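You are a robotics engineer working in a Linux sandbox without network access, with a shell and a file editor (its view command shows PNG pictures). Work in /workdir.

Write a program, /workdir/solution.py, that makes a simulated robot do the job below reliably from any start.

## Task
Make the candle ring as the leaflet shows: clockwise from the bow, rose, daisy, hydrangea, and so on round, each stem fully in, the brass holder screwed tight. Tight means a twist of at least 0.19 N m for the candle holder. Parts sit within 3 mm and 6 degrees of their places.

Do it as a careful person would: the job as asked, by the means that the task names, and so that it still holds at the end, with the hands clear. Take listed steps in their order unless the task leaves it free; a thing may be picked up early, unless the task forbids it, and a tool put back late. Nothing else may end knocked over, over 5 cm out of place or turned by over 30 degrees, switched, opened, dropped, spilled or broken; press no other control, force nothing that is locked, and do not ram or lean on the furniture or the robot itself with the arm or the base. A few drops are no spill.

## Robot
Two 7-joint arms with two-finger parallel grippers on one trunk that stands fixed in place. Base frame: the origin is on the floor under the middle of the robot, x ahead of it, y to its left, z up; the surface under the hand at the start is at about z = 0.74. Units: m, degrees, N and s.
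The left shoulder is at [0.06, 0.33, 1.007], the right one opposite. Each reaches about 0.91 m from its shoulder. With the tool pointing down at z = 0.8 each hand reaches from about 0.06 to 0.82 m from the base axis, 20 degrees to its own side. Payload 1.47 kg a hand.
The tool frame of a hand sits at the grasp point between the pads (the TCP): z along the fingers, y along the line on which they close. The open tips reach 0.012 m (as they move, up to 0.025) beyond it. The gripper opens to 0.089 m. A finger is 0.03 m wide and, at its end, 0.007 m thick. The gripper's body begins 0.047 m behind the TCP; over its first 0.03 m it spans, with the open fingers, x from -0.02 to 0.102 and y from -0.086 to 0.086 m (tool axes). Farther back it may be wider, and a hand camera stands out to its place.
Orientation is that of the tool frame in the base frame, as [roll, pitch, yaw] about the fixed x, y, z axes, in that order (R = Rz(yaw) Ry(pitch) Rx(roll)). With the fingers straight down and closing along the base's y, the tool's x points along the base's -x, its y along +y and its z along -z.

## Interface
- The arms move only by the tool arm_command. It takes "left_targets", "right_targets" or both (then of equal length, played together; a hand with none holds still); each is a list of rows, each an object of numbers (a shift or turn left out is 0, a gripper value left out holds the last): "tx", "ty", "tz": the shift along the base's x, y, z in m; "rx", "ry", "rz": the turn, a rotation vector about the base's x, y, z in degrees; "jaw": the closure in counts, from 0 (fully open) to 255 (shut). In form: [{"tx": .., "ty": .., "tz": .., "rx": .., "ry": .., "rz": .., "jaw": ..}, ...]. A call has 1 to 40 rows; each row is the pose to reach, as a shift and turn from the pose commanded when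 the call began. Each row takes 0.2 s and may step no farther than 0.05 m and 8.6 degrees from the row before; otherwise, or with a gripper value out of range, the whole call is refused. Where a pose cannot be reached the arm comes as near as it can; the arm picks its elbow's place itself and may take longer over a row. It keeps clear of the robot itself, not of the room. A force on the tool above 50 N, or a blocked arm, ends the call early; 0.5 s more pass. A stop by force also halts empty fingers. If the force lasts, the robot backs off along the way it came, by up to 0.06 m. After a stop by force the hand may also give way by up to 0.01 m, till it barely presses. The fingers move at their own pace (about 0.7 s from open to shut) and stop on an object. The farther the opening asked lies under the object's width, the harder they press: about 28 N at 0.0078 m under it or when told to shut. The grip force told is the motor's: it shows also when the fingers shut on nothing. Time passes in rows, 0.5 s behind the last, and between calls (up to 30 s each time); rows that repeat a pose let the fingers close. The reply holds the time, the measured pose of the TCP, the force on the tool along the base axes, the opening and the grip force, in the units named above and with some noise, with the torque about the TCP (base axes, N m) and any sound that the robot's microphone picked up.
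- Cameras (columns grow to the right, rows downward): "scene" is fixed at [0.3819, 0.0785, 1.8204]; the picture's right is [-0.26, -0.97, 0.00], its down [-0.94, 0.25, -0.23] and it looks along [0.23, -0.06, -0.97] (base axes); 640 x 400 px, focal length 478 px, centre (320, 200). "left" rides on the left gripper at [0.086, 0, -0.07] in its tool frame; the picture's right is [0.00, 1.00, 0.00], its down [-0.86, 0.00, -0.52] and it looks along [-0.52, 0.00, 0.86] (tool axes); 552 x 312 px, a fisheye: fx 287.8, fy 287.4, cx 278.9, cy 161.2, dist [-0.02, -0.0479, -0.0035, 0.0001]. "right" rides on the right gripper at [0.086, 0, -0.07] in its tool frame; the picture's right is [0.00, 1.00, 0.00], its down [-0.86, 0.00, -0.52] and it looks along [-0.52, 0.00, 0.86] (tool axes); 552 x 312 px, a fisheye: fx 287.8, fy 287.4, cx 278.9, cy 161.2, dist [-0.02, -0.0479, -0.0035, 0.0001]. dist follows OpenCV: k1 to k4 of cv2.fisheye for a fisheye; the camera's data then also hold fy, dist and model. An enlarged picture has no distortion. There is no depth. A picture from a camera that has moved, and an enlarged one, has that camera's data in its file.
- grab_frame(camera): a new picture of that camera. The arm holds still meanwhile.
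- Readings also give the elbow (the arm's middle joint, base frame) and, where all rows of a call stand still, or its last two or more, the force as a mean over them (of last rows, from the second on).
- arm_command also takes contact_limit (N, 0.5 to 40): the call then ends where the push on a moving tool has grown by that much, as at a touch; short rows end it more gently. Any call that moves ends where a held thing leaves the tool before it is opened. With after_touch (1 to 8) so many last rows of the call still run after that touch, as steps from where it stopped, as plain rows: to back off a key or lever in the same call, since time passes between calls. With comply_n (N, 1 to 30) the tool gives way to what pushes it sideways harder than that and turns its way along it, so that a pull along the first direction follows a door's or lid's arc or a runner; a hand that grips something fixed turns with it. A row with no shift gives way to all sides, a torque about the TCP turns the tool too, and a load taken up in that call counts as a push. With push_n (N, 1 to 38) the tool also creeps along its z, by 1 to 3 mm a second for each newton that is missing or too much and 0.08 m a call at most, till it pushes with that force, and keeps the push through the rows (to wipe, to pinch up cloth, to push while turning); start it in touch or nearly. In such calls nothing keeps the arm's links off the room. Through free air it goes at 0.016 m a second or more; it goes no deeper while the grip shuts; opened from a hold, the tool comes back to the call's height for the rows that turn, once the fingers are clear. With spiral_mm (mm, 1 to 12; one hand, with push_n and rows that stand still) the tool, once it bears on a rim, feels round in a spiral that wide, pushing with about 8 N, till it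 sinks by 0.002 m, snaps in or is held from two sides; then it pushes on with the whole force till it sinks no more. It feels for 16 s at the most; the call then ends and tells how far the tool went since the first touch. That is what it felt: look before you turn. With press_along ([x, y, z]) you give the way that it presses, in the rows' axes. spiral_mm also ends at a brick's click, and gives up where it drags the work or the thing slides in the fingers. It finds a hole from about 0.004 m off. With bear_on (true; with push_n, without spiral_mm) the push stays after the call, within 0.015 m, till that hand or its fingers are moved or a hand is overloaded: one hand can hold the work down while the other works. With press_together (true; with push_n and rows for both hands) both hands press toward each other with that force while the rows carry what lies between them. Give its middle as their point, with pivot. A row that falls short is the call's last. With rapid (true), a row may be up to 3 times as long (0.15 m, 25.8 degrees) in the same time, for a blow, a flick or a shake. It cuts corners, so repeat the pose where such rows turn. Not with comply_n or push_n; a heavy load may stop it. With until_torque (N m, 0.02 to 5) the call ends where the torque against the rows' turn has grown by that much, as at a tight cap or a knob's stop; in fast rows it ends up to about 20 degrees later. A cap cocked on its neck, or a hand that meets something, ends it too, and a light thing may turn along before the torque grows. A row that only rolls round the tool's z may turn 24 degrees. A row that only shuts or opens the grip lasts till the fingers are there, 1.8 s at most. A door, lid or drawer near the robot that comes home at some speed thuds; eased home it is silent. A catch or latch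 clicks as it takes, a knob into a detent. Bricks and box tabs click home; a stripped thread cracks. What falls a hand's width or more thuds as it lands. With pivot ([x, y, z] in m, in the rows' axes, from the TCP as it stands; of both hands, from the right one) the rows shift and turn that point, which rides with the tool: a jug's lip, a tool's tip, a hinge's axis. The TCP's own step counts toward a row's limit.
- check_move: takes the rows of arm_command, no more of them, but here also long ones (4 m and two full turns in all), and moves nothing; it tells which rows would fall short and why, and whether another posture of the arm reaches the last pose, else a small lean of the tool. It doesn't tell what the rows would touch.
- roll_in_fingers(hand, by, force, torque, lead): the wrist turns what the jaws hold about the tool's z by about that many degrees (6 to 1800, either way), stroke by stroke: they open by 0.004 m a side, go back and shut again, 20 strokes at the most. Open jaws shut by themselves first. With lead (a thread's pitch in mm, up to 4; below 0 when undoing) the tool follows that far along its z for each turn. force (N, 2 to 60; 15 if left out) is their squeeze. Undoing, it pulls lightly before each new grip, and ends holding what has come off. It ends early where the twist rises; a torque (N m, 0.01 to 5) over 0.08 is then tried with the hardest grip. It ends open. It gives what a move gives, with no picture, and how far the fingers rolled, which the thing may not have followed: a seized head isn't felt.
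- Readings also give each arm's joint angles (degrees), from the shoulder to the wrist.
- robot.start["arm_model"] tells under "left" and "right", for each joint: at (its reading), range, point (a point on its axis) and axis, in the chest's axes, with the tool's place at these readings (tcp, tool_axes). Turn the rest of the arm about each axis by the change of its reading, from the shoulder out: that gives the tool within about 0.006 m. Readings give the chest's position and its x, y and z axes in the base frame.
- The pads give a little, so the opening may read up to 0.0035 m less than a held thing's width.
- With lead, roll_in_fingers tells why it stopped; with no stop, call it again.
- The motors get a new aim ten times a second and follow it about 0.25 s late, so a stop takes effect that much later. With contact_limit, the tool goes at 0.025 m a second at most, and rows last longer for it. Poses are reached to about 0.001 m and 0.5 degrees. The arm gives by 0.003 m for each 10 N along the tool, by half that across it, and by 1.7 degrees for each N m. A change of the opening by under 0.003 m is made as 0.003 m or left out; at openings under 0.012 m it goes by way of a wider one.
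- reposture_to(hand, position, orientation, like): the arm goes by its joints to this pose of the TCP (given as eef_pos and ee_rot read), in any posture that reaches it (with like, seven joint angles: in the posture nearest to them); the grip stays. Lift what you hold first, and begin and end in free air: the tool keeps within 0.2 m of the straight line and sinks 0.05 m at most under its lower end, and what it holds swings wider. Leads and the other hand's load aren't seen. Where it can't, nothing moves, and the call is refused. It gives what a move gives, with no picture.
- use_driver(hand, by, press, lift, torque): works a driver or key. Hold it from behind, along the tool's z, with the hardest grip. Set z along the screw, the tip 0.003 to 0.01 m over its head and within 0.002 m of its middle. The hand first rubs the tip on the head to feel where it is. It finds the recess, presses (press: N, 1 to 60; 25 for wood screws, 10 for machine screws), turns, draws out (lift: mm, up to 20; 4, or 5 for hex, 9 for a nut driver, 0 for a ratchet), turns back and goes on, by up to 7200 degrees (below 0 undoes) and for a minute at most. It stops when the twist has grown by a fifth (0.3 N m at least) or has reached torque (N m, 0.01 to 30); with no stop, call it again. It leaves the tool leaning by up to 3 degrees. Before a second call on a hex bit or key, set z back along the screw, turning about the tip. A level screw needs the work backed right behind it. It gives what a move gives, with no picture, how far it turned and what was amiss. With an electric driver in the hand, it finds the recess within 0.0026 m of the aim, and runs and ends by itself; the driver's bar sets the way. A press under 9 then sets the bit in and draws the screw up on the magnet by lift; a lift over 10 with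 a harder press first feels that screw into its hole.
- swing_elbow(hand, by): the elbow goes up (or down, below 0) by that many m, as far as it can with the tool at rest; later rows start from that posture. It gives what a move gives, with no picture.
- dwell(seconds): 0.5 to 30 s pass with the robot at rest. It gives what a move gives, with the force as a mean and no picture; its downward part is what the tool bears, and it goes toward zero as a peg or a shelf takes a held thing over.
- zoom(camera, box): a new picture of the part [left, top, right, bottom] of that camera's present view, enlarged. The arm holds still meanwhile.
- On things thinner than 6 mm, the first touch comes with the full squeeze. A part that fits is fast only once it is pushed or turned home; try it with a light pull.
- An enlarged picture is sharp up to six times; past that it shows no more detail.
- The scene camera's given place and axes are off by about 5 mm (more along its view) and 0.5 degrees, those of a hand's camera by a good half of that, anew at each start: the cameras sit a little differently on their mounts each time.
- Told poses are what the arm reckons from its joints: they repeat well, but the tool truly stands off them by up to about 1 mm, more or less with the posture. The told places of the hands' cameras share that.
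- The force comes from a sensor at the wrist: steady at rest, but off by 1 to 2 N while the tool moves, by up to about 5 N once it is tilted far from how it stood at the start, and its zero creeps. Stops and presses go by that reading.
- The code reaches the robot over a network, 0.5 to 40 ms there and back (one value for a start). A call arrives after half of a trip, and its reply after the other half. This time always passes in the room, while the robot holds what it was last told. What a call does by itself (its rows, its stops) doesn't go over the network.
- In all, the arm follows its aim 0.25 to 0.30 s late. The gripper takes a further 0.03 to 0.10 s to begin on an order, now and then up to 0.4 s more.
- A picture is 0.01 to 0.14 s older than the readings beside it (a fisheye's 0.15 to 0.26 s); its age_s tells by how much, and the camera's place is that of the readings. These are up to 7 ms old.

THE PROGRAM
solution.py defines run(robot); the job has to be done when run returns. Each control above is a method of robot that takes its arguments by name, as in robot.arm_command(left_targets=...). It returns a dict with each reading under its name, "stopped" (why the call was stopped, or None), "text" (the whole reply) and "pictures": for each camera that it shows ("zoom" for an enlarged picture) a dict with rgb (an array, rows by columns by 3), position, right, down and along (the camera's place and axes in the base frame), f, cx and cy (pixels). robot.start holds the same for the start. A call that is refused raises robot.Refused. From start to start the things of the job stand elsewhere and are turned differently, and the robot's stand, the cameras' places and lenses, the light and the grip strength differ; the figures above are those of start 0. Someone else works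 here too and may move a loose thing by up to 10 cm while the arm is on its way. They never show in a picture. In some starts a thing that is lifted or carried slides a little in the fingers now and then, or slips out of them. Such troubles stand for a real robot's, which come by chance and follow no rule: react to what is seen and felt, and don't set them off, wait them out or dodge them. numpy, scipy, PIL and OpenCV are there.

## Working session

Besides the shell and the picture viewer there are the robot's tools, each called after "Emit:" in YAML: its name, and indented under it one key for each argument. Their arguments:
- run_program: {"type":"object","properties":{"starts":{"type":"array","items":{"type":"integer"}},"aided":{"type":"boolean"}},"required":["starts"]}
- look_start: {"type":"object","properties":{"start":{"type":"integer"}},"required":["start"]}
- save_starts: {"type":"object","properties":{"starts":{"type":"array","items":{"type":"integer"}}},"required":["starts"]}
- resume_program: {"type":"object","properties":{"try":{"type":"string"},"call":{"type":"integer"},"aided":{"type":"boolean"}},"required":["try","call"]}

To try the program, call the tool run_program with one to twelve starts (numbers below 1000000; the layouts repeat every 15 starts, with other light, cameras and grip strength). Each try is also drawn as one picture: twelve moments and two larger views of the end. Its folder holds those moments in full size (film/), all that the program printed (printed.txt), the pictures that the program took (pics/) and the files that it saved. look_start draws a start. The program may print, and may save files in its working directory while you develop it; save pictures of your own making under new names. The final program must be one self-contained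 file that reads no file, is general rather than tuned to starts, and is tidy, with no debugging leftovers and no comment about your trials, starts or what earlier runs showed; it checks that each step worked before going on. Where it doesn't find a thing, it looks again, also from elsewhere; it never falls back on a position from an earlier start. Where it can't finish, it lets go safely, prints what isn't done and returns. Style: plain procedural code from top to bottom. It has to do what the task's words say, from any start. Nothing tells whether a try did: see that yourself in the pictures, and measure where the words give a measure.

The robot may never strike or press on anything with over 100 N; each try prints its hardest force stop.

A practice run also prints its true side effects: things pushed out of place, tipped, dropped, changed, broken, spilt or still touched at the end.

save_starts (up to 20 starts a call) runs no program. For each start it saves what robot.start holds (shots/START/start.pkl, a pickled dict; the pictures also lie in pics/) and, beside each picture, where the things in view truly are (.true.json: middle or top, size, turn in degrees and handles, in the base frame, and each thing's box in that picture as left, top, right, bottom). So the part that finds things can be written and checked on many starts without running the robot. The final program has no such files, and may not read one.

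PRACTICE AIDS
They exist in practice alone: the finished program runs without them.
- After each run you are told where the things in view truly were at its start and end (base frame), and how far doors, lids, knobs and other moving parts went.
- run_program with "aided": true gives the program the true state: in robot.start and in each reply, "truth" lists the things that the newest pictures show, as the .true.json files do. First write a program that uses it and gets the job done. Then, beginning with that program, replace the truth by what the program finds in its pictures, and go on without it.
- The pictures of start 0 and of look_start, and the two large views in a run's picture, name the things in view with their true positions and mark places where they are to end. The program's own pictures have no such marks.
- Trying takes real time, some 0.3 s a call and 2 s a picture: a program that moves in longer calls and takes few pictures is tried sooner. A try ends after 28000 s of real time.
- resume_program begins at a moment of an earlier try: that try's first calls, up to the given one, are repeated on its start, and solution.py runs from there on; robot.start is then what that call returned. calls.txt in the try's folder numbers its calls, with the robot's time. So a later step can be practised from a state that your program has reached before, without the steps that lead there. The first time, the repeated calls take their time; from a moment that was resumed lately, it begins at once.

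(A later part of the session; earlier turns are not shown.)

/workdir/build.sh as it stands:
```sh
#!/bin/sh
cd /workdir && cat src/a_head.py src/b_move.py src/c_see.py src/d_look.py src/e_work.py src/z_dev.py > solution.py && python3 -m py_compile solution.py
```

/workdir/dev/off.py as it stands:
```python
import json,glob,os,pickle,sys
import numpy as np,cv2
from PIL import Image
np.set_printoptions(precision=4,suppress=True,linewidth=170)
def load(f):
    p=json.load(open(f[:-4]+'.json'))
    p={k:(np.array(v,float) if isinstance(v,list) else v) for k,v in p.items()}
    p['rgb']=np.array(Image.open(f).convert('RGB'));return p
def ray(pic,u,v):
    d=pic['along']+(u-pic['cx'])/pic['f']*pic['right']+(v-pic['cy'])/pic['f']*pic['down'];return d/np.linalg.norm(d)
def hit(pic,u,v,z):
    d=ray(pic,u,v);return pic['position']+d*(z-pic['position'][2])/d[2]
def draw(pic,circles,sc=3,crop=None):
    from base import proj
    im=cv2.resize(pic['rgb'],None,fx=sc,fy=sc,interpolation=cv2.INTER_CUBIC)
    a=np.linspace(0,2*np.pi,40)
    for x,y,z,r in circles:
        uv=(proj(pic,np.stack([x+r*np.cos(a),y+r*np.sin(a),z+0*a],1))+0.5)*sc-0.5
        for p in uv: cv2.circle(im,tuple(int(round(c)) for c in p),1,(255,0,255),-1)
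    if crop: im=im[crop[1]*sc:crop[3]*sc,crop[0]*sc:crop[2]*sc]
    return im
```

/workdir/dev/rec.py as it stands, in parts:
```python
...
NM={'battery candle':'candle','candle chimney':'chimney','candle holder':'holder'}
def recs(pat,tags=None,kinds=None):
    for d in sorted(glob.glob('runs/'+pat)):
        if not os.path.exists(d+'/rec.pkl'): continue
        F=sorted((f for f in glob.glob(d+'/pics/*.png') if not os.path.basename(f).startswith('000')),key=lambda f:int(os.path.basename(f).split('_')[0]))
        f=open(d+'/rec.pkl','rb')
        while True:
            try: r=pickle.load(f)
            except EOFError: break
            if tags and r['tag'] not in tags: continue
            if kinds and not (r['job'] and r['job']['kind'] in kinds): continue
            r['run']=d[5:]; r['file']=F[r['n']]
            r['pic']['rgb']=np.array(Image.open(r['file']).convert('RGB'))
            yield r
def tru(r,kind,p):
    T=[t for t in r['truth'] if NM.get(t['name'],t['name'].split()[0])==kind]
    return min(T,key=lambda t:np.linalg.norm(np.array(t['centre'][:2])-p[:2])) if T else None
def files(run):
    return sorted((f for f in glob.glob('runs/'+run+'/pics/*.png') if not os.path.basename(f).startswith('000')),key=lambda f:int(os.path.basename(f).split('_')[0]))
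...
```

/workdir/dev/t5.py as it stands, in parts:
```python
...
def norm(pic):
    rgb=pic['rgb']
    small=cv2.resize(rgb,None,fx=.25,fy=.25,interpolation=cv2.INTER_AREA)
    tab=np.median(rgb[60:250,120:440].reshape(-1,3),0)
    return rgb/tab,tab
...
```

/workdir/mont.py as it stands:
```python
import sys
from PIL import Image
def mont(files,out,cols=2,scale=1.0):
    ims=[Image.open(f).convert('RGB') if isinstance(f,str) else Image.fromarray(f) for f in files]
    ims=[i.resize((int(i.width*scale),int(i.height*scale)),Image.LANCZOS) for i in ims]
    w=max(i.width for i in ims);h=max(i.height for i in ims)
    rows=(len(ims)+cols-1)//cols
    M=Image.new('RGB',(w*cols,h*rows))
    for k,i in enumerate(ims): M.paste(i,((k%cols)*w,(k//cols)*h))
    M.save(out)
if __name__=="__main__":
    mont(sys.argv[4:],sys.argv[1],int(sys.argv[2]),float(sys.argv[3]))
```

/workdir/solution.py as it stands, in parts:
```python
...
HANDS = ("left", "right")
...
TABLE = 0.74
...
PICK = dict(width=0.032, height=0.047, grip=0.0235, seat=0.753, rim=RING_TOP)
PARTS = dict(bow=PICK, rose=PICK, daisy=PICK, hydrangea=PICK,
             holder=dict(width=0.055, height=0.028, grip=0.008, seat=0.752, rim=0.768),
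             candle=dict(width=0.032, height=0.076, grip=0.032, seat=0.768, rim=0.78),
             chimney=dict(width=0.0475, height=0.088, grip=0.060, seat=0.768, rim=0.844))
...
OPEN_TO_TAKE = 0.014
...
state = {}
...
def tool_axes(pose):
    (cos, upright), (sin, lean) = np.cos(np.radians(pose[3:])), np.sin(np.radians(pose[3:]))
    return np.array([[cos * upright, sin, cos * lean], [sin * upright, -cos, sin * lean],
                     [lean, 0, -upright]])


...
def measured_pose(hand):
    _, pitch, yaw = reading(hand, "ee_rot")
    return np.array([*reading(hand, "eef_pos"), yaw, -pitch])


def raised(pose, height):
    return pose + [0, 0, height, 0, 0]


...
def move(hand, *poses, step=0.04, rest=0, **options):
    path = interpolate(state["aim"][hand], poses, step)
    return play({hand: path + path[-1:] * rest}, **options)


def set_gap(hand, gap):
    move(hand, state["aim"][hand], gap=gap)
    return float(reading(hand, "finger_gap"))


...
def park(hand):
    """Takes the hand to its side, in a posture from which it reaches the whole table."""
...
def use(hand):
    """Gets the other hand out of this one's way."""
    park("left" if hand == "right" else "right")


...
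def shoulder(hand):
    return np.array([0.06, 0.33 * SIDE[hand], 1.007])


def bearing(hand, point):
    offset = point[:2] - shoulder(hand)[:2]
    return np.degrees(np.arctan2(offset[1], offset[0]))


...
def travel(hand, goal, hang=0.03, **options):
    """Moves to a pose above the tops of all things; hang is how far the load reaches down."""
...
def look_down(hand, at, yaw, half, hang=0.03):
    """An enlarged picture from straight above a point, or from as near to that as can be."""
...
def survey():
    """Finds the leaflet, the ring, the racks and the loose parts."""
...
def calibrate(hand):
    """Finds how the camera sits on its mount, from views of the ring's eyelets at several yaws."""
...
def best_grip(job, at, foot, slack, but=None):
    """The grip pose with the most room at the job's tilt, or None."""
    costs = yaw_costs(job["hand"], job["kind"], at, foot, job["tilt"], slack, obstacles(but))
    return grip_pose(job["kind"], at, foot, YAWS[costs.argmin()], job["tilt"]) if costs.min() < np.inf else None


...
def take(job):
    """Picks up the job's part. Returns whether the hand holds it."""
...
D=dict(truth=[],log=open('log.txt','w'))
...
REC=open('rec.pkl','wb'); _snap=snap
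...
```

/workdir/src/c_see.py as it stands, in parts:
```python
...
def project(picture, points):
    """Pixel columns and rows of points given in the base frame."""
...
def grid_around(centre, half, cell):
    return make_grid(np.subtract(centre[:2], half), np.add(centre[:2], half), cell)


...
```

View /workdir/runs/016_start32/film.png

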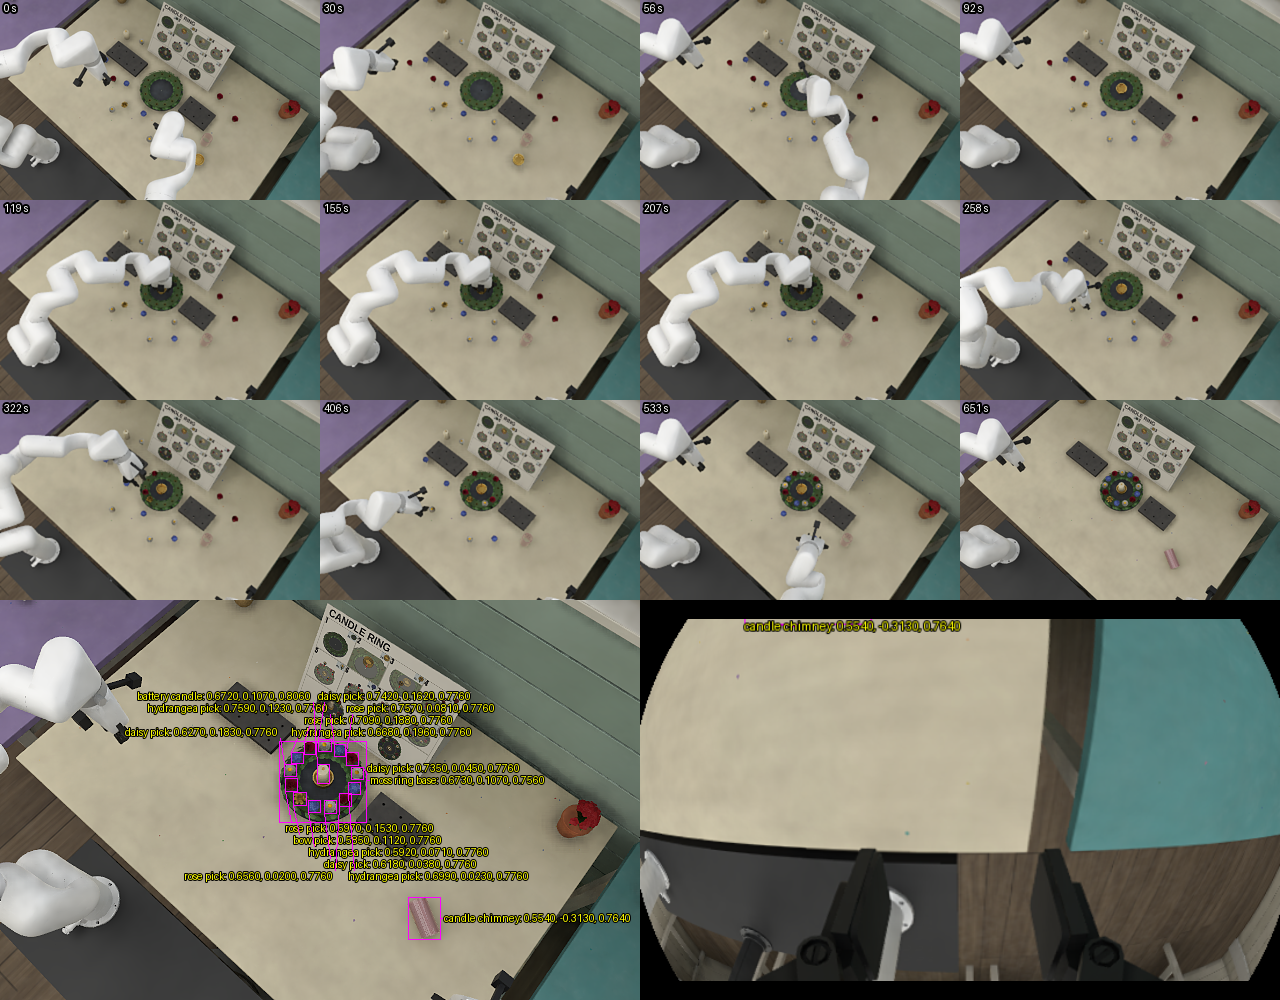

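```bash
cd /workdir && for s in 30 31 42; do echo "== $s"; grep -B4 -A2 -m1 "SOUND" runs/016_start$s/log.txt | cut -c1-130; done; sed -n 248,254p runs/016_start30/calls.txt | cut -c1-200; python3 dev/rec.py 016_start30 3 0.6 58 59 60 >/dev/null; python3 - <<'E'
import sys; sys.path.insert(0,'dev')
from rec import *
F=files('016_start30'); G_=files('016_start31'); H=files('016_start42')
mont([F[59],F[60],G_[41],G_[42],H[47],H[48]],'pics/a.png',3,0.7)
E
```

```text
== 30
389 #57   touch [0.4 0.1 -0.7] [-0.3 -0.5  0.8] stopped in row 1 (right hand): the force on the tool changed by as muc
393 #58   after 13 [0.0 -0.4] high [-0.7] [0.4 -0.4] tilt 0 foot 0.753 ring [0.9 -0.3] tilt 0 foot 0.74
393 #58 JOB ('daisy', 2, 'left', 0, 3, '[519.8 269.0]')
403 #59   close daisy [-4.7 -0.0] err [-0.9 0.0] tilt 0 foot 0.74
403 #59 SOUND 250 thud, thud, thud, thud
405 #60   score daisy 7.709882e-19
420 #68 survey 8 hy hy hy hy da da ch ca [654.0 34.3]
== 31
324 #39   touch [0.6 -0.1 -0.7] [-0.5  0.7  0.3] stopped in row 1 (left hand): the force on the tool changed by as much
328 #40   after 12 [0.2 0.7] high [-0.7] [-0.2 -0.0] tilt 0 foot 0.753 ring [0.1 -1.0] tilt 0 foot 0.74
328 #40 JOB ('rose', 10, 'right', 8, 5, '[459.3 -212.6]')
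338 #41   close rose [-2.7 -0.6] err [2.6 0.8] tilt 0 foot 0.74
338 #41 SOUND 197 thud, thud, thud
340 #42   score rose 0.6349894
340 #42 SOUND 199 thud
== 42
348 #45   touch [-0.5 -0.2 -0.3] [ 0.5 -0.8  1. ] stopped in row 1 (right hand): the force on the tool changed by as muc
352 #46   after 11 [-1.1 -0.4] high [-0.3] [0.4 -0.0] tilt 0 foot 0.753 ring [1.0 0.0] tilt 0 foot 0.74
352 #46 JOB ('rose', 7, 'left', 22, 13, '[566.4 332.0]')
361 #47   close rose [-2.6 -1.1] err [-0.2 1.9] tilt 0 foot 0.74
361 #47 SOUND 213 thud, thud
363 #48   score rose 0.71909183
380 #56 survey 11 ro hy hy hy hy da da da da ch ca [682.1 29.0]
248 403.0 s arm_command
249 403.0 s zoom
250 405.2 s arm_command
251 405.2 s zoom
252 408.2 s arm_command
253 409.8 s reposture_to
254 412.1 s arm_command
```

View /workdir/pics/a.png

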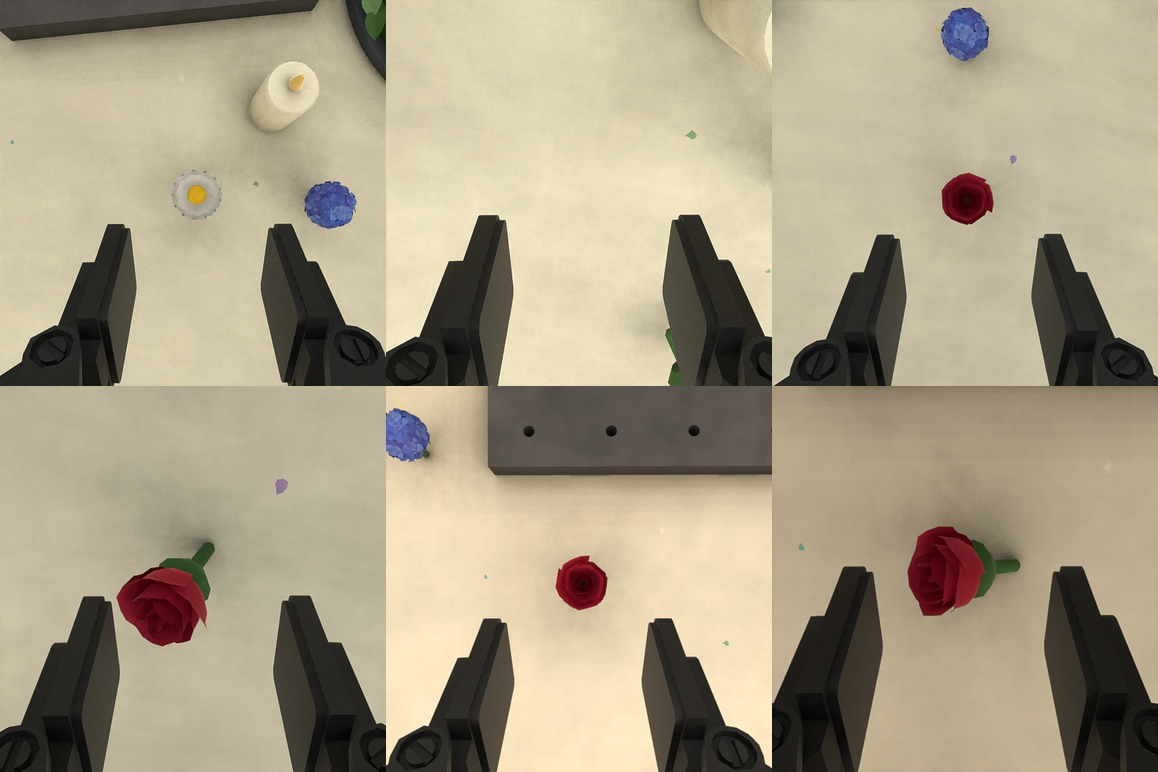

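```bash
cd /workdir && python3 - <<'E'
import sys; sys.path.insert(0,'dev')
from rec import *
for run,ns in (('016_start30',(59,60)),('016_start31',(41,42)),('016_start42',(47,48)),('015_start11',(35,36)),('015_start4',(16,17)),('016_start36',(16,17))):
    for r in recs(run,('close','score')):
        if r['n'] in ns:
            j=r['job']; t=tru(r,j['kind'],j['thing']['at'])
            print(run,r['n'],r['time'],np.round(r['pose'],3),t and (t['centre'],t['tilt'],t['foot_top_z']))
E
sed -n 194,200p runs/016_start31/calls.txt; ls runs/016_start31
```

```text
016_start30 59 403.0 [ 0.482  0.273  0.896 -5.8   31.3  ] ([0.516, 0.269, 0.763], 0, [0.74, 0.787])
016_start30 60 405.2 [ 0.515  0.269  0.826 -5.8    0.1  ] ([0.315, 0.194, 0.764], 174, [0.739, 0.79])
016_start31 41 338.1 [ 0.422 -0.224  0.896 17.8   31.1  ] ([0.454, -0.214, 0.763], 0, [0.74, 0.787])
016_start31 42 340.1 [ 0.454 -0.214  0.828 17.9    8.1  ] ([0.414, -0.163, 0.752], 65, [0.725, 0.78])
016_start42 47 360.8 [ 0.529  0.331  0.895 -0.2   31.2  ] ([0.564, 0.329, 0.763], 0, [0.74, 0.787])
016_start42 48 362.6 [ 0.558  0.331  0.83  -0.1   21.9  ] ([0.572, 0.375, 0.754], 76, [0.728, 0.78])
015_start11 35 314.1 [ 0.451 -0.012  0.896 35.7   31.1  ] ([0.481, 0.011, 0.763], 0, [0.74, 0.787])
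015_start11 36 316.2 [ 0.481  0.012  0.826 35.8   -0.3  ] ([0.449, -0.029, 0.752], 64, [0.724, 0.781])
015_start4 16 66.5 [ 0.758 -0.285  0.896  6.    31.4  ] None
015_start4 17 68.4 [ 0.794 -0.287  0.808  6.2   15.1  ] None
016_start36 16 76.0 [  0.382  -0.11    0.895 -53.8    31.2  ] None
016_start36 17 78.1 [  0.4    -0.14    0.805 -53.9    -0.1  ] None
194 335.7 s arm_command
195 338.1 s arm_command
196 338.1 s zoom
197 340.1 s arm_command
198 340.1 s zoom
199 340.9 s arm_command
200 342.3 s arm_command
calls.txt
film
film.png
log.txt
pics
printed.txt
rec.pkl
solution.py
```

```bash
cd /workdir
python3 - <<'E'
import sys; sys.path.insert(0,'dev')
from rec import *
for r in recs('016_start42',('score',)):
    if r['n']==48: print([t for t in r['truth']][:2])
E
cat dev/off.py | head -40; cat mont.py; cat dev/sub.py
```

```text
[{'name': 'moss ring base', 'centre': [0.682, 0.029, 0.756], 'size': [0.226, 0.226, 0.032], 'yaw': -1.0, 'tilt': 0, 'foot_top_z': [0.74, 0.772]}, {'name': 'daisy pick', 'centre': [0.793, 0.204, 0.763], 'size': [0.032, 0.032, 0.047], 'yaw': 16.0, 'tilt': 0, 'foot_top_z': [0.74, 0.787]}]
import json,glob,os,pickle,sys
import numpy as np,cv2
from PIL import Image
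np.set_printoptions(precision=4,suppress=True,linewidth=170)
def load(f):
    p=json.load(open(f[:-4]+'.json'))
    p={k:(np.array(v,float) if isinstance(v,list) else v) for k,v in p.items()}
    p['rgb']=np.array(Image.open(f).convert('RGB'));return p
def ray(pic,u,v):
    d=pic['along']+(u-pic['cx'])/pic['f']*pic['right']+(v-pic['cy'])/pic['f']*pic['down'];return d/np.linalg.norm(d)
def hit(pic,u,v,z):
    d=ray(pic,u,v);return pic['position']+d*(z-pic['position'][2])/d[2]
def draw(pic,circles,sc=3,crop=None):
    from base import proj
    im=cv2.resize(pic['rgb'],None,fx=sc,fy=sc,interpolation=cv2.INTER_CUBIC)
    a=np.linspace(0,2*np.pi,40)
    for x,y,z,r in circles:
        uv=(proj(pic,np.stack([x+r*np.cos(a),y+r*np.sin(a),z+0*a],1))+0.5)*sc-0.5
        for p in uv: cv2.circle(im,tuple(int(round(c)) for c in p),1,(255,0,255),-1)
    if crop: im=im[crop[1]*sc:crop[3]*sc,crop[0]*sc:crop[2]*sc]
    return im
import sys
from PIL import Image
def mont(files,out,cols=2,scale=1.0):
    ims=[Image.open(f).convert('RGB') if isinstance(f,str) else Image.fromarray(f) for f in files]
    ims=[i.resize((int(i.width*scale),int(i.height*scale)),Image.LANCZOS) for i in ims]
    w=max(i.width for i in ims);h=max(i.height for i in ims)
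    rows=(len(ims)+cols-1)//cols
    M=Image.new('RGB',(w*cols,h*rows))
    for k,i in enumerate(ims): M.paste(i,((k%cols)*w,(k//cols)*h))
    M.save(out)
if __name__=="__main__":
    mont(sys.argv[4:],sys.argv[1],int(sys.argv[2]),float(sys.argv[3]))
def sub(f,*pairs):
    f='/workdir/src/'+f+'.py'; s=open(f).read()
    for a,b in pairs:
        assert s.count(a)==1,(f,s.count(a),a)
        s=s.replace(a,b)
    open(f,'w').write(s)
```

```bash
cd /workdir && cat > dev/drop_tail.py <<'E'

_snap2=snap
def snap(hand,*a,**k):
    p=_snap2(hand,*a,**k); r=D.pop('rec'); D['rec']=None
    if D.get('keep'): _pk.dump(dict(r,tag=D['keep'],target=D.get('target')),REC); REC.flush()
    return p
def _run(robot):
    state.clear()
    state.update(robot=robot, reply=robot.start, table={}, error={hand: np.zeros(6) for hand in HANDS},
                 leaflet=None, ring=None, racks=[], things=[], fitted=[])
    state["aim"] = {hand: measured_pose(hand) for hand in HANDS}
    for hand in HANDS:
        if abs(state["aim"][hand][3]) > 120:
            state["aim"][hand][3] = state["aim"][hand][3] % 360 - 360 * (state["reply"][hand + "_joint angles"][6] > 0)
    survey()
    for hand in HANDS: calibrate(hand)
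    rng=np.random.default_rng(int(abs(robot.start['left_eef_pos'][0])*1e4))
    T=sorted(state['things'],key=lambda t:t['at'][1])
    cnt={}
    for thing in T:
        k=thing['kind']
        if cnt.get(k,0)>=2: continue
        hand='left' if thing['at'][1]>0 else 'right'
        job=dict(kind=k,thing=thing,hand=hand,tilt=0)
        if best_grip(job,thing['at'],TABLE,OPEN_TO_TAKE,thing) is None:
            job['tilt']=22
            if best_grip(job,thing['at'],TABLE,OPEN_TO_TAKE,thing) is None: continue
        if not take(job): continue
        cnt[k]=cnt.get(k,0)+1
        p=raised(state['aim'][hand],0.03 if k in('candle','chimney') else rng.uniform(0.02,0.08)); move(hand,p)
        p=p+[0,0,0,0,50 if job['tilt']==0 else 40]; move(hand,p,rest=1); set_gap(hand,0.075); move(hand,raised(p,0.05),rest=4)
    for hand in HANDS: park(hand)
    robot.dwell(seconds=10)
    D['keep']='survey'; survey(); seen={}
    D['keep']=None
    pics=robot.grab_frame(camera='scene'); T=D['truth']
    D['keep']='fallen'
    for t in sorted(T,key=lambda t:t['centre'][1]):
        if t['tilt']<10 or 'moss' in t['name'] or t['centre'][2]<0.7: continue
        at=np.array(t['centre'][:2]); hand='left' if at[1]>0 else 'right'; use(hand); D['target']=t
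        if np.linalg.norm(at-shoulder(hand)[:2])>0.72: continue
        look_down(hand,at,bearing(hand,at),0.1)
        for turn in (-45,45):
            pose=np.array([*at,0.87,bearing(hand,at)+turn,0.]); pose[:2]+=0.02*tool_axes(pose)[:2,0]
            travel(hand,pose,rest=2); snap(hand,np.array(t['centre']),0.08)
    print([(t['name'][:8],t['tilt']) for t in T if t['tilt']>5])
E
./build.sh && cat dev/drop_tail.py >> solution.py && python3 -m py_compile solution.py
```

```text
(no output)
```

Emit:
run_program:
  starts: [44,45,46,48]
  aided: true

```text
start 44: the program ran to its end; ended at 302 s after 204 calls; force stops 0; side effects: none; picture: runs/017_start44/film.png
truly, at the start (base frame, m): moss ring base middle [0.674, 0.016, 0.756], turned -89.0 degrees; daisy pick middle [0.502, 0.151, 0.763], turned -58.0 degrees; rose pick middle [0.506, 0.338, 0.763], turned -8.0 degrees; hydrangea pick middle [0.47, 0.015, 0.763], turned 115.0 degrees; bow pick middle [0.577, -0.144, 0.763], turned 11.0 degrees; rose pick middle [0.786, 0.208, 0.763], turned 160.0 degrees; daisy pick middle [0.572, 0.386, 0.763], turned 40.0 degrees; hydrangea pick middle [0.59, 0.179, 0.763], turned 132.0 degrees; rose pick middle [0.643, -0.379, 0.763], turned -166.0 degrees; hydrangea pick middle [0.543, -0.338, 0.763], turned 14.0 degrees; daisy pick middle [0.487, -0.318, 0.763], turned 88.0 degrees; daisy pick middle [0.506, -0.227, 0.763], turned 120.0 degrees; hydrangea pick middle [0.783, -0.147, 0.763], turned 136.0 degrees; rose pick middle [0.83, -0.22, 0.763], turned 18.0 degrees; battery candle middle [0.456, 0.262, 0.778], turned 70.0 degrees; candle chimney middle [0.589, -0.232, 0.784], turned 131.0 degrees
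truly, at the end (base frame, m): moss ring base middle [0.674, 0.016, 0.756], turned -89.0 degrees; daisy pick middle [0.502, 0.151, 0.763], turned -58.0 degrees; rose pick middle [0.506, 0.338, 0.763], turned -8.0 degrees; hydrangea pick middle [0.481, 0.006, 0.756], turned 51.0 degrees; bow pick middle [0.577, -0.144, 0.763], turned 11.0 degrees; rose pick middle [0.786, 0.208, 0.763], turned 160.0 degrees; daisy pick middle [0.572, 0.386, 0.763], turned 40.0 degrees; hydrangea pick middle [0.59, 0.179, 0.763], turned 132.0 degrees; rose pick middle [0.657, -0.38, 0.756], turned -93.0 degrees; hydrangea pick middle [0.543, -0.338, 0.763], turned 14.0 degrees; daisy pick middle [0.465, -0.319, 0.763], turned 104.0 degrees; daisy pick middle [0.525, -0.183, 0.752], turned -128.0 degrees; hydrangea pick middle [0.768, -0.146, 0.765], turned 41.0 degrees; rose pick middle [0.803, -0.225, 0.763], turned 146.0 degrees; battery candle middle [0.438, 0.255, 0.756], turned 88.0 degrees; candle chimney middle [0.58, -0.281, 0.764], turned -88.0 degrees
[('hydrange', 90), ('rose pic', 90), ('daisy pi', 180), ('daisy pi', 64), ('hydrange', 159), ('rose pic', 180), ('battery ', 90), ('candle c', 90)]
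cpu 15 fitted 0

start 45: the program ran to its end; ended at 300 s after 210 calls; force stops 0; side effects: none; picture: runs/017_start45/film.png
truly, at the start (base frame, m): moss ring base middle [0.655, 0.033, 0.756], turned -88.0 degrees; daisy pick middle [0.516, 0.269, 0.763], turned 85.0 degrees; rose pick middle [0.587, 0.344, 0.763], turned 25.0 degrees; hydrangea pick middle [0.658, 0.441, 0.763], turned 72.0 degrees; bow pick middle [0.494, 0.011, 0.763], turned -5.0 degrees; rose pick middle [0.817, 0.096, 0.763], turned -99.0 degrees; daisy pick middle [0.858, 0.331, 0.763], turned -130.0 degrees; hydrangea pick middle [0.501, 0.185, 0.763], turned 37.0 degrees; rose pick middle [0.816, -0.055, 0.763], turned -49.0 degrees; hydrangea pick middle [0.591, -0.358, 0.763], turned 174.0 degrees; daisy pick middle [0.449, -0.239, 0.763], turned -48.0 degrees; daisy pick middle [0.773, -0.277, 0.763], turned 26.0 degrees; hydrangea pick middle [0.696, -0.194, 0.764], turned -79.0 degrees; rose pick middle [0.477, -0.298, 0.763], turned 61.0 degrees; battery candle middle [0.573, 0.208, 0.778], turned 16.0 degrees; candle chimney middle [0.701, -0.39, 0.784], turned 95.0 degrees
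truly, at the end (base frame, m): moss ring base middle [0.655, 0.033, 0.756], turned -88.0 degrees; daisy pick middle [0.516, 0.269, 0.763], turned 85.0 degrees; rose pick middle [0.587, 0.344, 0.763], turned 25.0 degrees; hydrangea pick middle [0.658, 0.441, 0.763], turned 72.0 degrees; bow pick middle [0.529, 0.068, 0.763], turned -63.0 degrees; rose pick middle [0.788, 0.111, 0.763], turned 161.0 degrees; daisy pick middle [0.869, 0.33, 0.756], turned -81.0 degrees; hydrangea pick middle [0.519, 0.181, 0.753], turned 50.0 degrees; rose pick middle [0.816, -0.055, 0.763], turned -49.0 degrees; hydrangea pick middle [0.603, -0.361, 0.756], turned 86.0 degrees; daisy pick middle [0.462, -0.236, 0.756], turned -74.0 degrees; daisy pick middle [0.773, -0.277, 0.763], turned 26.0 degrees; hydrangea pick middle [0.696, -0.194, 0.764], turned -79.0 degrees; rose pick middle [0.452, -0.295, 0.763], turned 115.0 degrees; battery candle middle [0.573, 0.208, 0.778], turned 16.0 degrees; candle chimney middle [0.686, -0.326, 0.764], turned -104.0 degrees
[('bow pick', 180), ('rose pic', 180), ('daisy pi', 90), ('hydrange', 68), ('hydrange', 90), ('daisy pi', 90), ('rose pic', 180), ('candle c', 90)]
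cpu 16 fitted 0

start 46: the program ran to its end; ended at 323 s after 225 calls; force stops 0; side effects: none; picture: runs/017_start46/film.png
truly, at the start (base frame, m): moss ring base middle [0.704, 0.057, 0.756], turned -94.0 degrees; daisy pick middle [0.854, 0.508, 0.763], turned -49.0 degrees; rose pick middle [0.634, 0.27, 0.763], turned 26.0 degrees; hydrangea pick middle [0.558, 0.334, 0.763], turned 111.0 degrees; bow pick middle [0.659, 0.394, 0.763], turned -67.0 degrees; rose pick middle [0.488, 0.35, 0.763], turned 45.0 degrees; daisy pick middle [0.894, 0.307, 0.763], turned -132.0 degrees; hydrangea pick middle [0.625, 0.484, 0.763], turned 179.0 degrees; rose pick middle [0.454, -0.214, 0.763], turned -49.0 degrees; hydrangea pick middle [0.728, -0.34, 0.763], turned 166.0 degrees; daisy pick middle [0.799, -0.32, 0.763], turned -44.0 degrees; daisy pick middle [0.655, -0.315, 0.763], turned -172.0 degrees; hydrangea pick middle [0.556, -0.181, 0.763], turned 32.0 degrees; rose pick middle [0.538, -0.028, 0.763], turned 96.0 degrees; battery candle middle [0.5, 0.172, 0.778], turned 155.0 degrees; candle chimney middle [0.639, -0.141, 0.784], turned 177.0 degrees
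truly, at the end (base frame, m): moss ring base middle [0.704, 0.057, 0.756], turned -94.0 degrees; daisy pick middle [0.854, 0.508, 0.763], turned -49.0 degrees; rose pick middle [0.634, 0.27, 0.763], turned 26.0 degrees; hydrangea pick middle [0.558, 0.334, 0.763], turned 111.0 degrees; bow pick middle [0.609, 0.391, 0.752], turned -80.0 degrees; rose pick middle [0.488, 0.35, 0.763], turned 45.0 degrees; daisy pick middle [0.894, 0.307, 0.763], turned -132.0 degrees; hydrangea pick middle [0.625, 0.484, 0.763], turned 179.0 degrees; rose pick middle [0.46, -0.214, 0.761], turned -66.0 degrees; hydrangea pick middle [0.706, -0.342, 0.763], turned 22.0 degrees; daisy pick middle [0.771, -0.32, 0.763], turned -137.0 degrees; daisy pick middle [0.668, -0.314, 0.756], turned -99.0 degrees; hydrangea pick middle [0.531, -0.189, 0.763], turned -175.0 degrees; rose pick middle [0.513, -0.037, 0.763], turned 95.0 degrees; battery candle middle [0.5, 0.172, 0.778], turned 155.0 degrees; candle chimney middle [0.609, -0.112, 0.764], turned -76.0 degrees
[('bow pick', 64), ('rose pic', 113), ('hydrange', 180), ('daisy pi', 180), ('daisy pi', 90), ('hydrange', 180), ('rose pic', 180), ('candle c', 90)]
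cpu 15 fitted 0

start 48: the program ran to its end; ended at 335 s after 238 calls; force stops 0; side effects: none; picture: runs/017_start48/film.png
truly, at the start (base frame, m): moss ring base middle [0.708, -0.021, 0.756], turned -89.0 degrees; daisy pick middle [0.859, 0.267, 0.763], turned -28.0 degrees; rose pick middle [0.47, 0.088, 0.763], turned 137.0 degrees; hydrangea pick middle [0.619, 0.397, 0.763], turned 14.0 degrees; bow pick middle [0.487, -0.025, 0.763], turned -127.0 degrees; rose pick middle [0.721, 0.435, 0.763], turned 92.0 degrees; daisy pick middle [0.604, 0.292, 0.763], turned -84.0 degrees; hydrangea pick middle [0.773, 0.204, 0.764], turned -90.0 degrees; rose pick middle [0.641, -0.312, 0.763], turned 107.0 degrees; hydrangea pick middle [0.488, -0.119, 0.763], turned -164.0 degrees; daisy pick middle [0.519, -0.255, 0.763], turned 3.0 degrees; daisy pick middle [0.835, -0.206, 0.763], turned 50.0 degrees; hydrangea pick middle [0.649, -0.416, 0.763], turned -32.0 degrees; rose pick middle [0.874, -0.311, 0.763], turned -87.0 degrees; battery candle middle [0.605, 0.207, 0.778], turned 39.0 degrees; candle chimney middle [0.47, -0.187, 0.784], turned -14.0 degrees
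truly, at the end (base frame, m): moss ring base middle [0.708, -0.021, 0.756], turned -89.0 degrees; daisy pick middle [0.859, 0.267, 0.763], turned -28.0 degrees; rose pick middle [0.451, 0.098, 0.763], turned -6.0 degrees; hydrangea pick middle [0.619, 0.397, 0.763], turned 14.0 degrees; bow pick middle [0.498, -0.017, 0.756], turned -55.0 degrees; rose pick middle [0.733, 0.437, 0.756], turned 108.0 degrees; daisy pick middle [0.604, 0.292, 0.763], turned -84.0 degrees; hydrangea pick middle [0.773, 0.204, 0.764], turned -90.0 degrees; rose pick middle [0.641, -0.312, 0.763], turned 107.0 degrees; hydrangea pick middle [0.501, -0.116, 0.756], turned 123.0 degrees; daisy pick middle [0.533, -0.254, 0.756], turned 75.0 degrees; daisy pick middle [0.813, -0.203, 0.763], turned 93.0 degrees; hydrangea pick middle [0.662, -0.419, 0.756], turned -102.0 degrees; rose pick middle [0.874, -0.311, 0.763], turned -87.0 degrees; battery candle middle [0.59, 0.217, 0.756], turned 68.0 degrees; candle chimney middle [0.467, -0.189, 0.764], turned -74.0 degrees
[('rose pic', 180), ('bow pick', 90), ('rose pic', 90), ('hydrange', 90), ('daisy pi', 90), ('daisy pi', 180), ('hydrange', 90), ('battery ', 90), ('candle c', 90)]
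cpu 16 fitted 0
```

```bash
cd /workdir && python3 - <<'E'
import sys; sys.path.insert(0,'dev')
from rec import *
R=list(recs('017_*',('fallen',)))
seen={};ims=[]
for i in range(0,len(R),3):
    t=R[i]['target']; k=(t['name'].split()[0],t['tilt'] if t['tilt'] in(64,90,180) else -1)
    if k in seen: continue
    seen[k]=i
for k,i in sorted(seen.items()):
    print(k,R[i]['run'],R[i]['n'],[tru(r,NM.get(R[i]['target']['name'],k[0]),np.array(R[i]['target']['centre']))['tilt'] for r in R[i:i+3]])
    ims+=[R[i]['pic']['rgb'][116:436,116:436],R[i+1]['pic']['rgb'][116:436,116:436]]
mont(ims,'pics/a.png',8,0.55)
E
```

```text
('battery', 90) 017_start44 66 [90, 90, 90]
('bow', 64) 017_start46 73 [64, 64, 64]
('bow', 90) 017_start48 67 [90, 90, 90]
('bow', 180) 017_start45 65 [180, 180, 180]
('candle', 90) 017_start44 57 [90, 90, 90]
('daisy', 64) 017_start44 60 [64, 64, 64]
('daisy', 90) 017_start45 62 [90, 90, 90]
('daisy', 180) 017_start44 54 [180, 180, 180]
('hydrangea', -1) 017_start45 68 [68, 68, 68]
('hydrangea', 90) 017_start44 63 [90, 90, 90]
('hydrangea', 180) 017_start46 52 [180, 180, 180]
('rose', -1) 017_start46 61 [113, 113, 113]
('rose', 90) 017_start44 51 [90, 90, 90]
('rose', 180) 017_start45 59 [180, 180, 180]
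```

View /workdir/pics/a.png

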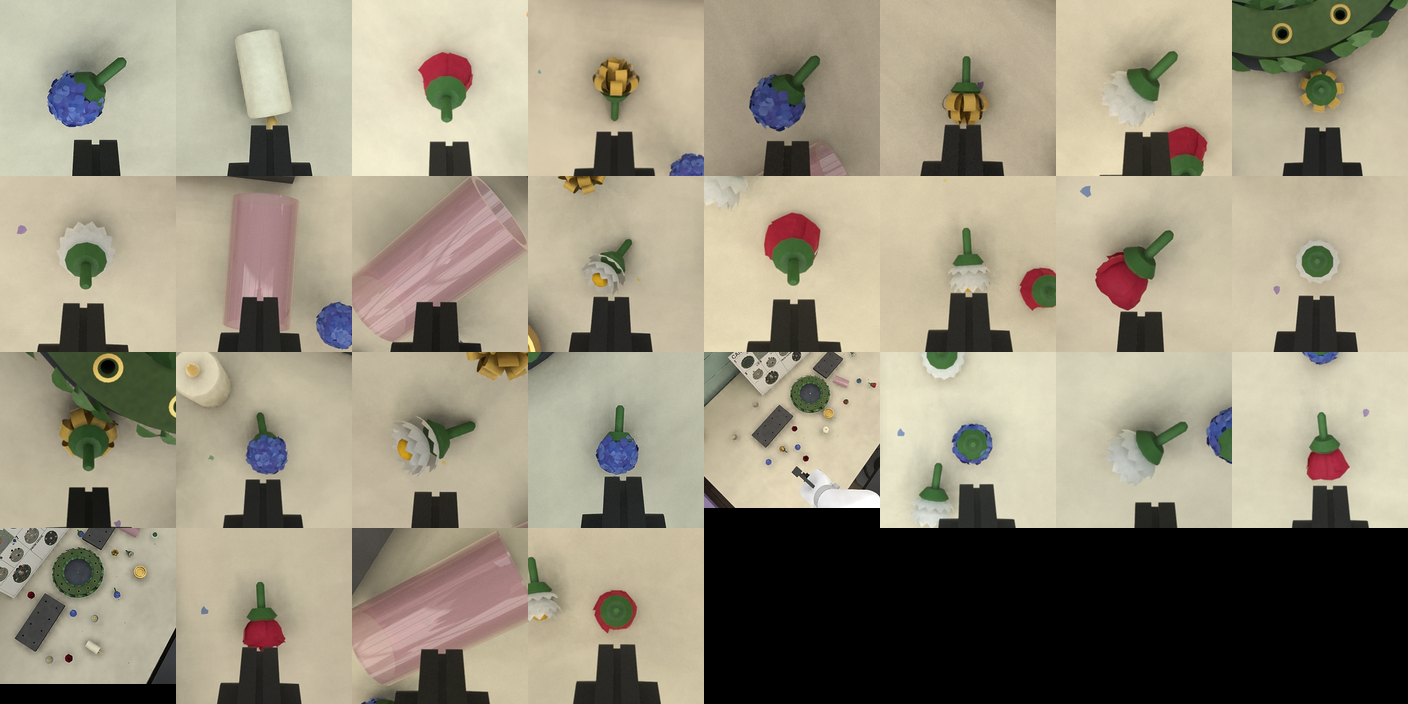

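```bash
cd /workdir && sed -i "s/r\['run'\]=d\[5:\]; r\['file'\]=F\[r\['n'\]\]/r['run']=d[5:]; r['file']=F[r['n']+(d[5:8]=='017' and r['tag']=='fallen')]/" dev/rec.py && python3 - <<'E'
import sys; sys.path.insert(0,'dev')
from rec import *
R=list(recs('017_*',('fallen',)))
ims=[]
for i in range(0,len(R),3):
    t=R[i]['target']; k=t['name'].split()[0]
    if (R[i]['run'][-2:],R[i]['n']) in (('44',66),('46',73),('48',67),('45',62),('44',63),('44',51),('45',68),('46',61),('44',60),('44',57)):
        print(k,t)
        h=0.04 if k!='candle' else .06
        g=grid_around(t['centre'],h if k!='battery' else .05,0.0003*h/.04)
        px=project(R[i]['pic'],np.dstack([g['points'],np.full(g['points'].shape[:2],t['centre'][2])])).astype(np.float32)
        im=cv2.remap(R[i]['pic']['rgb'],px,None,cv2.INTER_CUBIC)
        n=len(im)//2; im[n,::4]=255,0,255; im[::4,n]=255,0,255
        ims.append(im[::-1,::-1])
mont(ims,'pics/a.png',5,0.9)
E
```

```text
rose {'name': 'rose pick', 'centre': [0.657, -0.38, 0.756], 'size': [0.032, 0.032, 0.047], 'yaw': -93.0, 'tilt': 90, 'foot_top_z': [0.739, 0.773]}
candle {'name': 'candle chimney', 'centre': [0.58, -0.281, 0.764], 'size': [0.048, 0.047, 0.088], 'yaw': -88.0, 'tilt': 90, 'foot_top_z': [0.739, 0.789]}
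daisy {'name': 'daisy pick', 'centre': [0.525, -0.183, 0.752], 'size': [0.032, 0.032, 0.047], 'yaw': -128.0, 'tilt': 64, 'foot_top_z': [0.722, 0.783]}
hydrangea {'name': 'hydrangea pick', 'centre': [0.481, 0.006, 0.756], 'size': [0.032, 0.032, 0.047], 'yaw': 51.0, 'tilt': 90, 'foot_top_z': [0.735, 0.776]}
battery {'name': 'battery candle', 'centre': [0.438, 0.255, 0.756], 'size': [0.032, 0.032, 0.076], 'yaw': 88.0, 'tilt': 90, 'foot_top_z': [0.734, 0.779]}
daisy {'name': 'daisy pick', 'centre': [0.462, -0.236, 0.756], 'size': [0.032, 0.032, 0.047], 'yaw': -74.0, 'tilt': 90, 'foot_top_z': [0.735, 0.776]}
hydrangea {'name': 'hydrangea pick', 'centre': [0.519, 0.181, 0.753], 'size': [0.032, 0.032, 0.047], 'yaw': 50.0, 'tilt': 68, 'foot_top_z': [0.724, 0.782]}
rose {'name': 'rose pick', 'centre': [0.46, -0.214, 0.761], 'size': [0.032, 0.032, 0.047], 'yaw': -66.0, 'tilt': 113, 'foot_top_z': [0.738, 0.785]}
bow {'name': 'bow pick', 'centre': [0.609, 0.391, 0.752], 'size': [0.032, 0.032, 0.047], 'yaw': -80.0, 'tilt': 64, 'foot_top_z': [0.725, 0.78]}
bow {'name': 'bow pick', 'centre': [0.498, -0.017, 0.756], 'size': [0.032, 0.032, 0.047], 'yaw': -55.0, 'tilt': 90, 'foot_top_z': [0.737, 0.775]}
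```

View /workdir/pics/a.png

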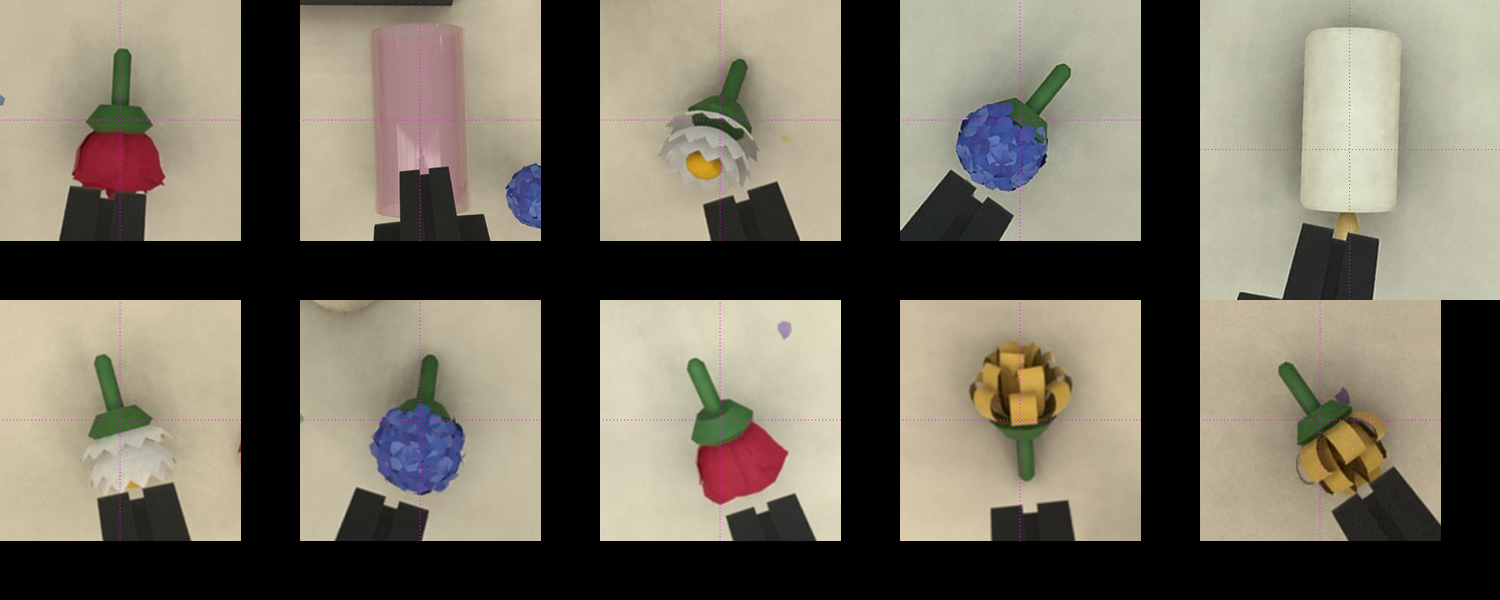

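```bash
cd /workdir && cat > dev/stand_tail.py <<'E'

def _run(robot):
    state.clear()
    state.update(robot=robot, reply=robot.start, table={}, error={hand: np.zeros(6) for hand in HANDS},
                 leaflet=None, ring=None, racks=[], things=[], fitted=[])
    state["aim"] = {hand: measured_pose(hand) for hand in HANDS}
    for hand in HANDS:
        if abs(state["aim"][hand][3]) > 120:
            state["aim"][hand][3] = state["aim"][hand][3] % 360 - 360 * (state["reply"][hand + "_joint angles"][6] > 0)
    survey()
    for hand in HANDS: calibrate(hand)
    T=sorted(state['things'],key=lambda t:t['at'][1]); res=[]
    errs=[0,2,4,6,9,-2,-4,-6,0,3,-3,0,0]
    for thing in T:
        k=thing['kind']
        if PARTS[k] is not PICK: continue
        hand='left' if thing['at'][1]>0 else 'right'
        job=dict(kind=k,thing=thing,hand=hand,tilt=0)
        if best_grip(job,thing['at'],TABLE,OPEN_TO_TAKE,thing) is None: continue
        if not take(job): continue
        e=errs.pop(0); g=state['aim'][hand].copy()
        p=raised(g,0.012)+[0,0,0,0,e]; move(hand,p,rest=1)
        move(hand,raised(p,-0.016),contact_limit=2.5)
        snap(hand); t0=tru(k,p); dz=measured_pose(hand)[2]-g[2]
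        set_gap(hand,0.042); move(hand,raised(state['aim'][hand],0.045),step=0.012,rest=5)
        snap(hand); t=tru(k,p); res.append((e,t0['tilt'],round(dz*1000,1),t['tilt']))
    print(res)
E
./build.sh && cat dev/stand_tail.py >> solution.py && python3 -m py_compile solution.py
```

```text
(no output)
```

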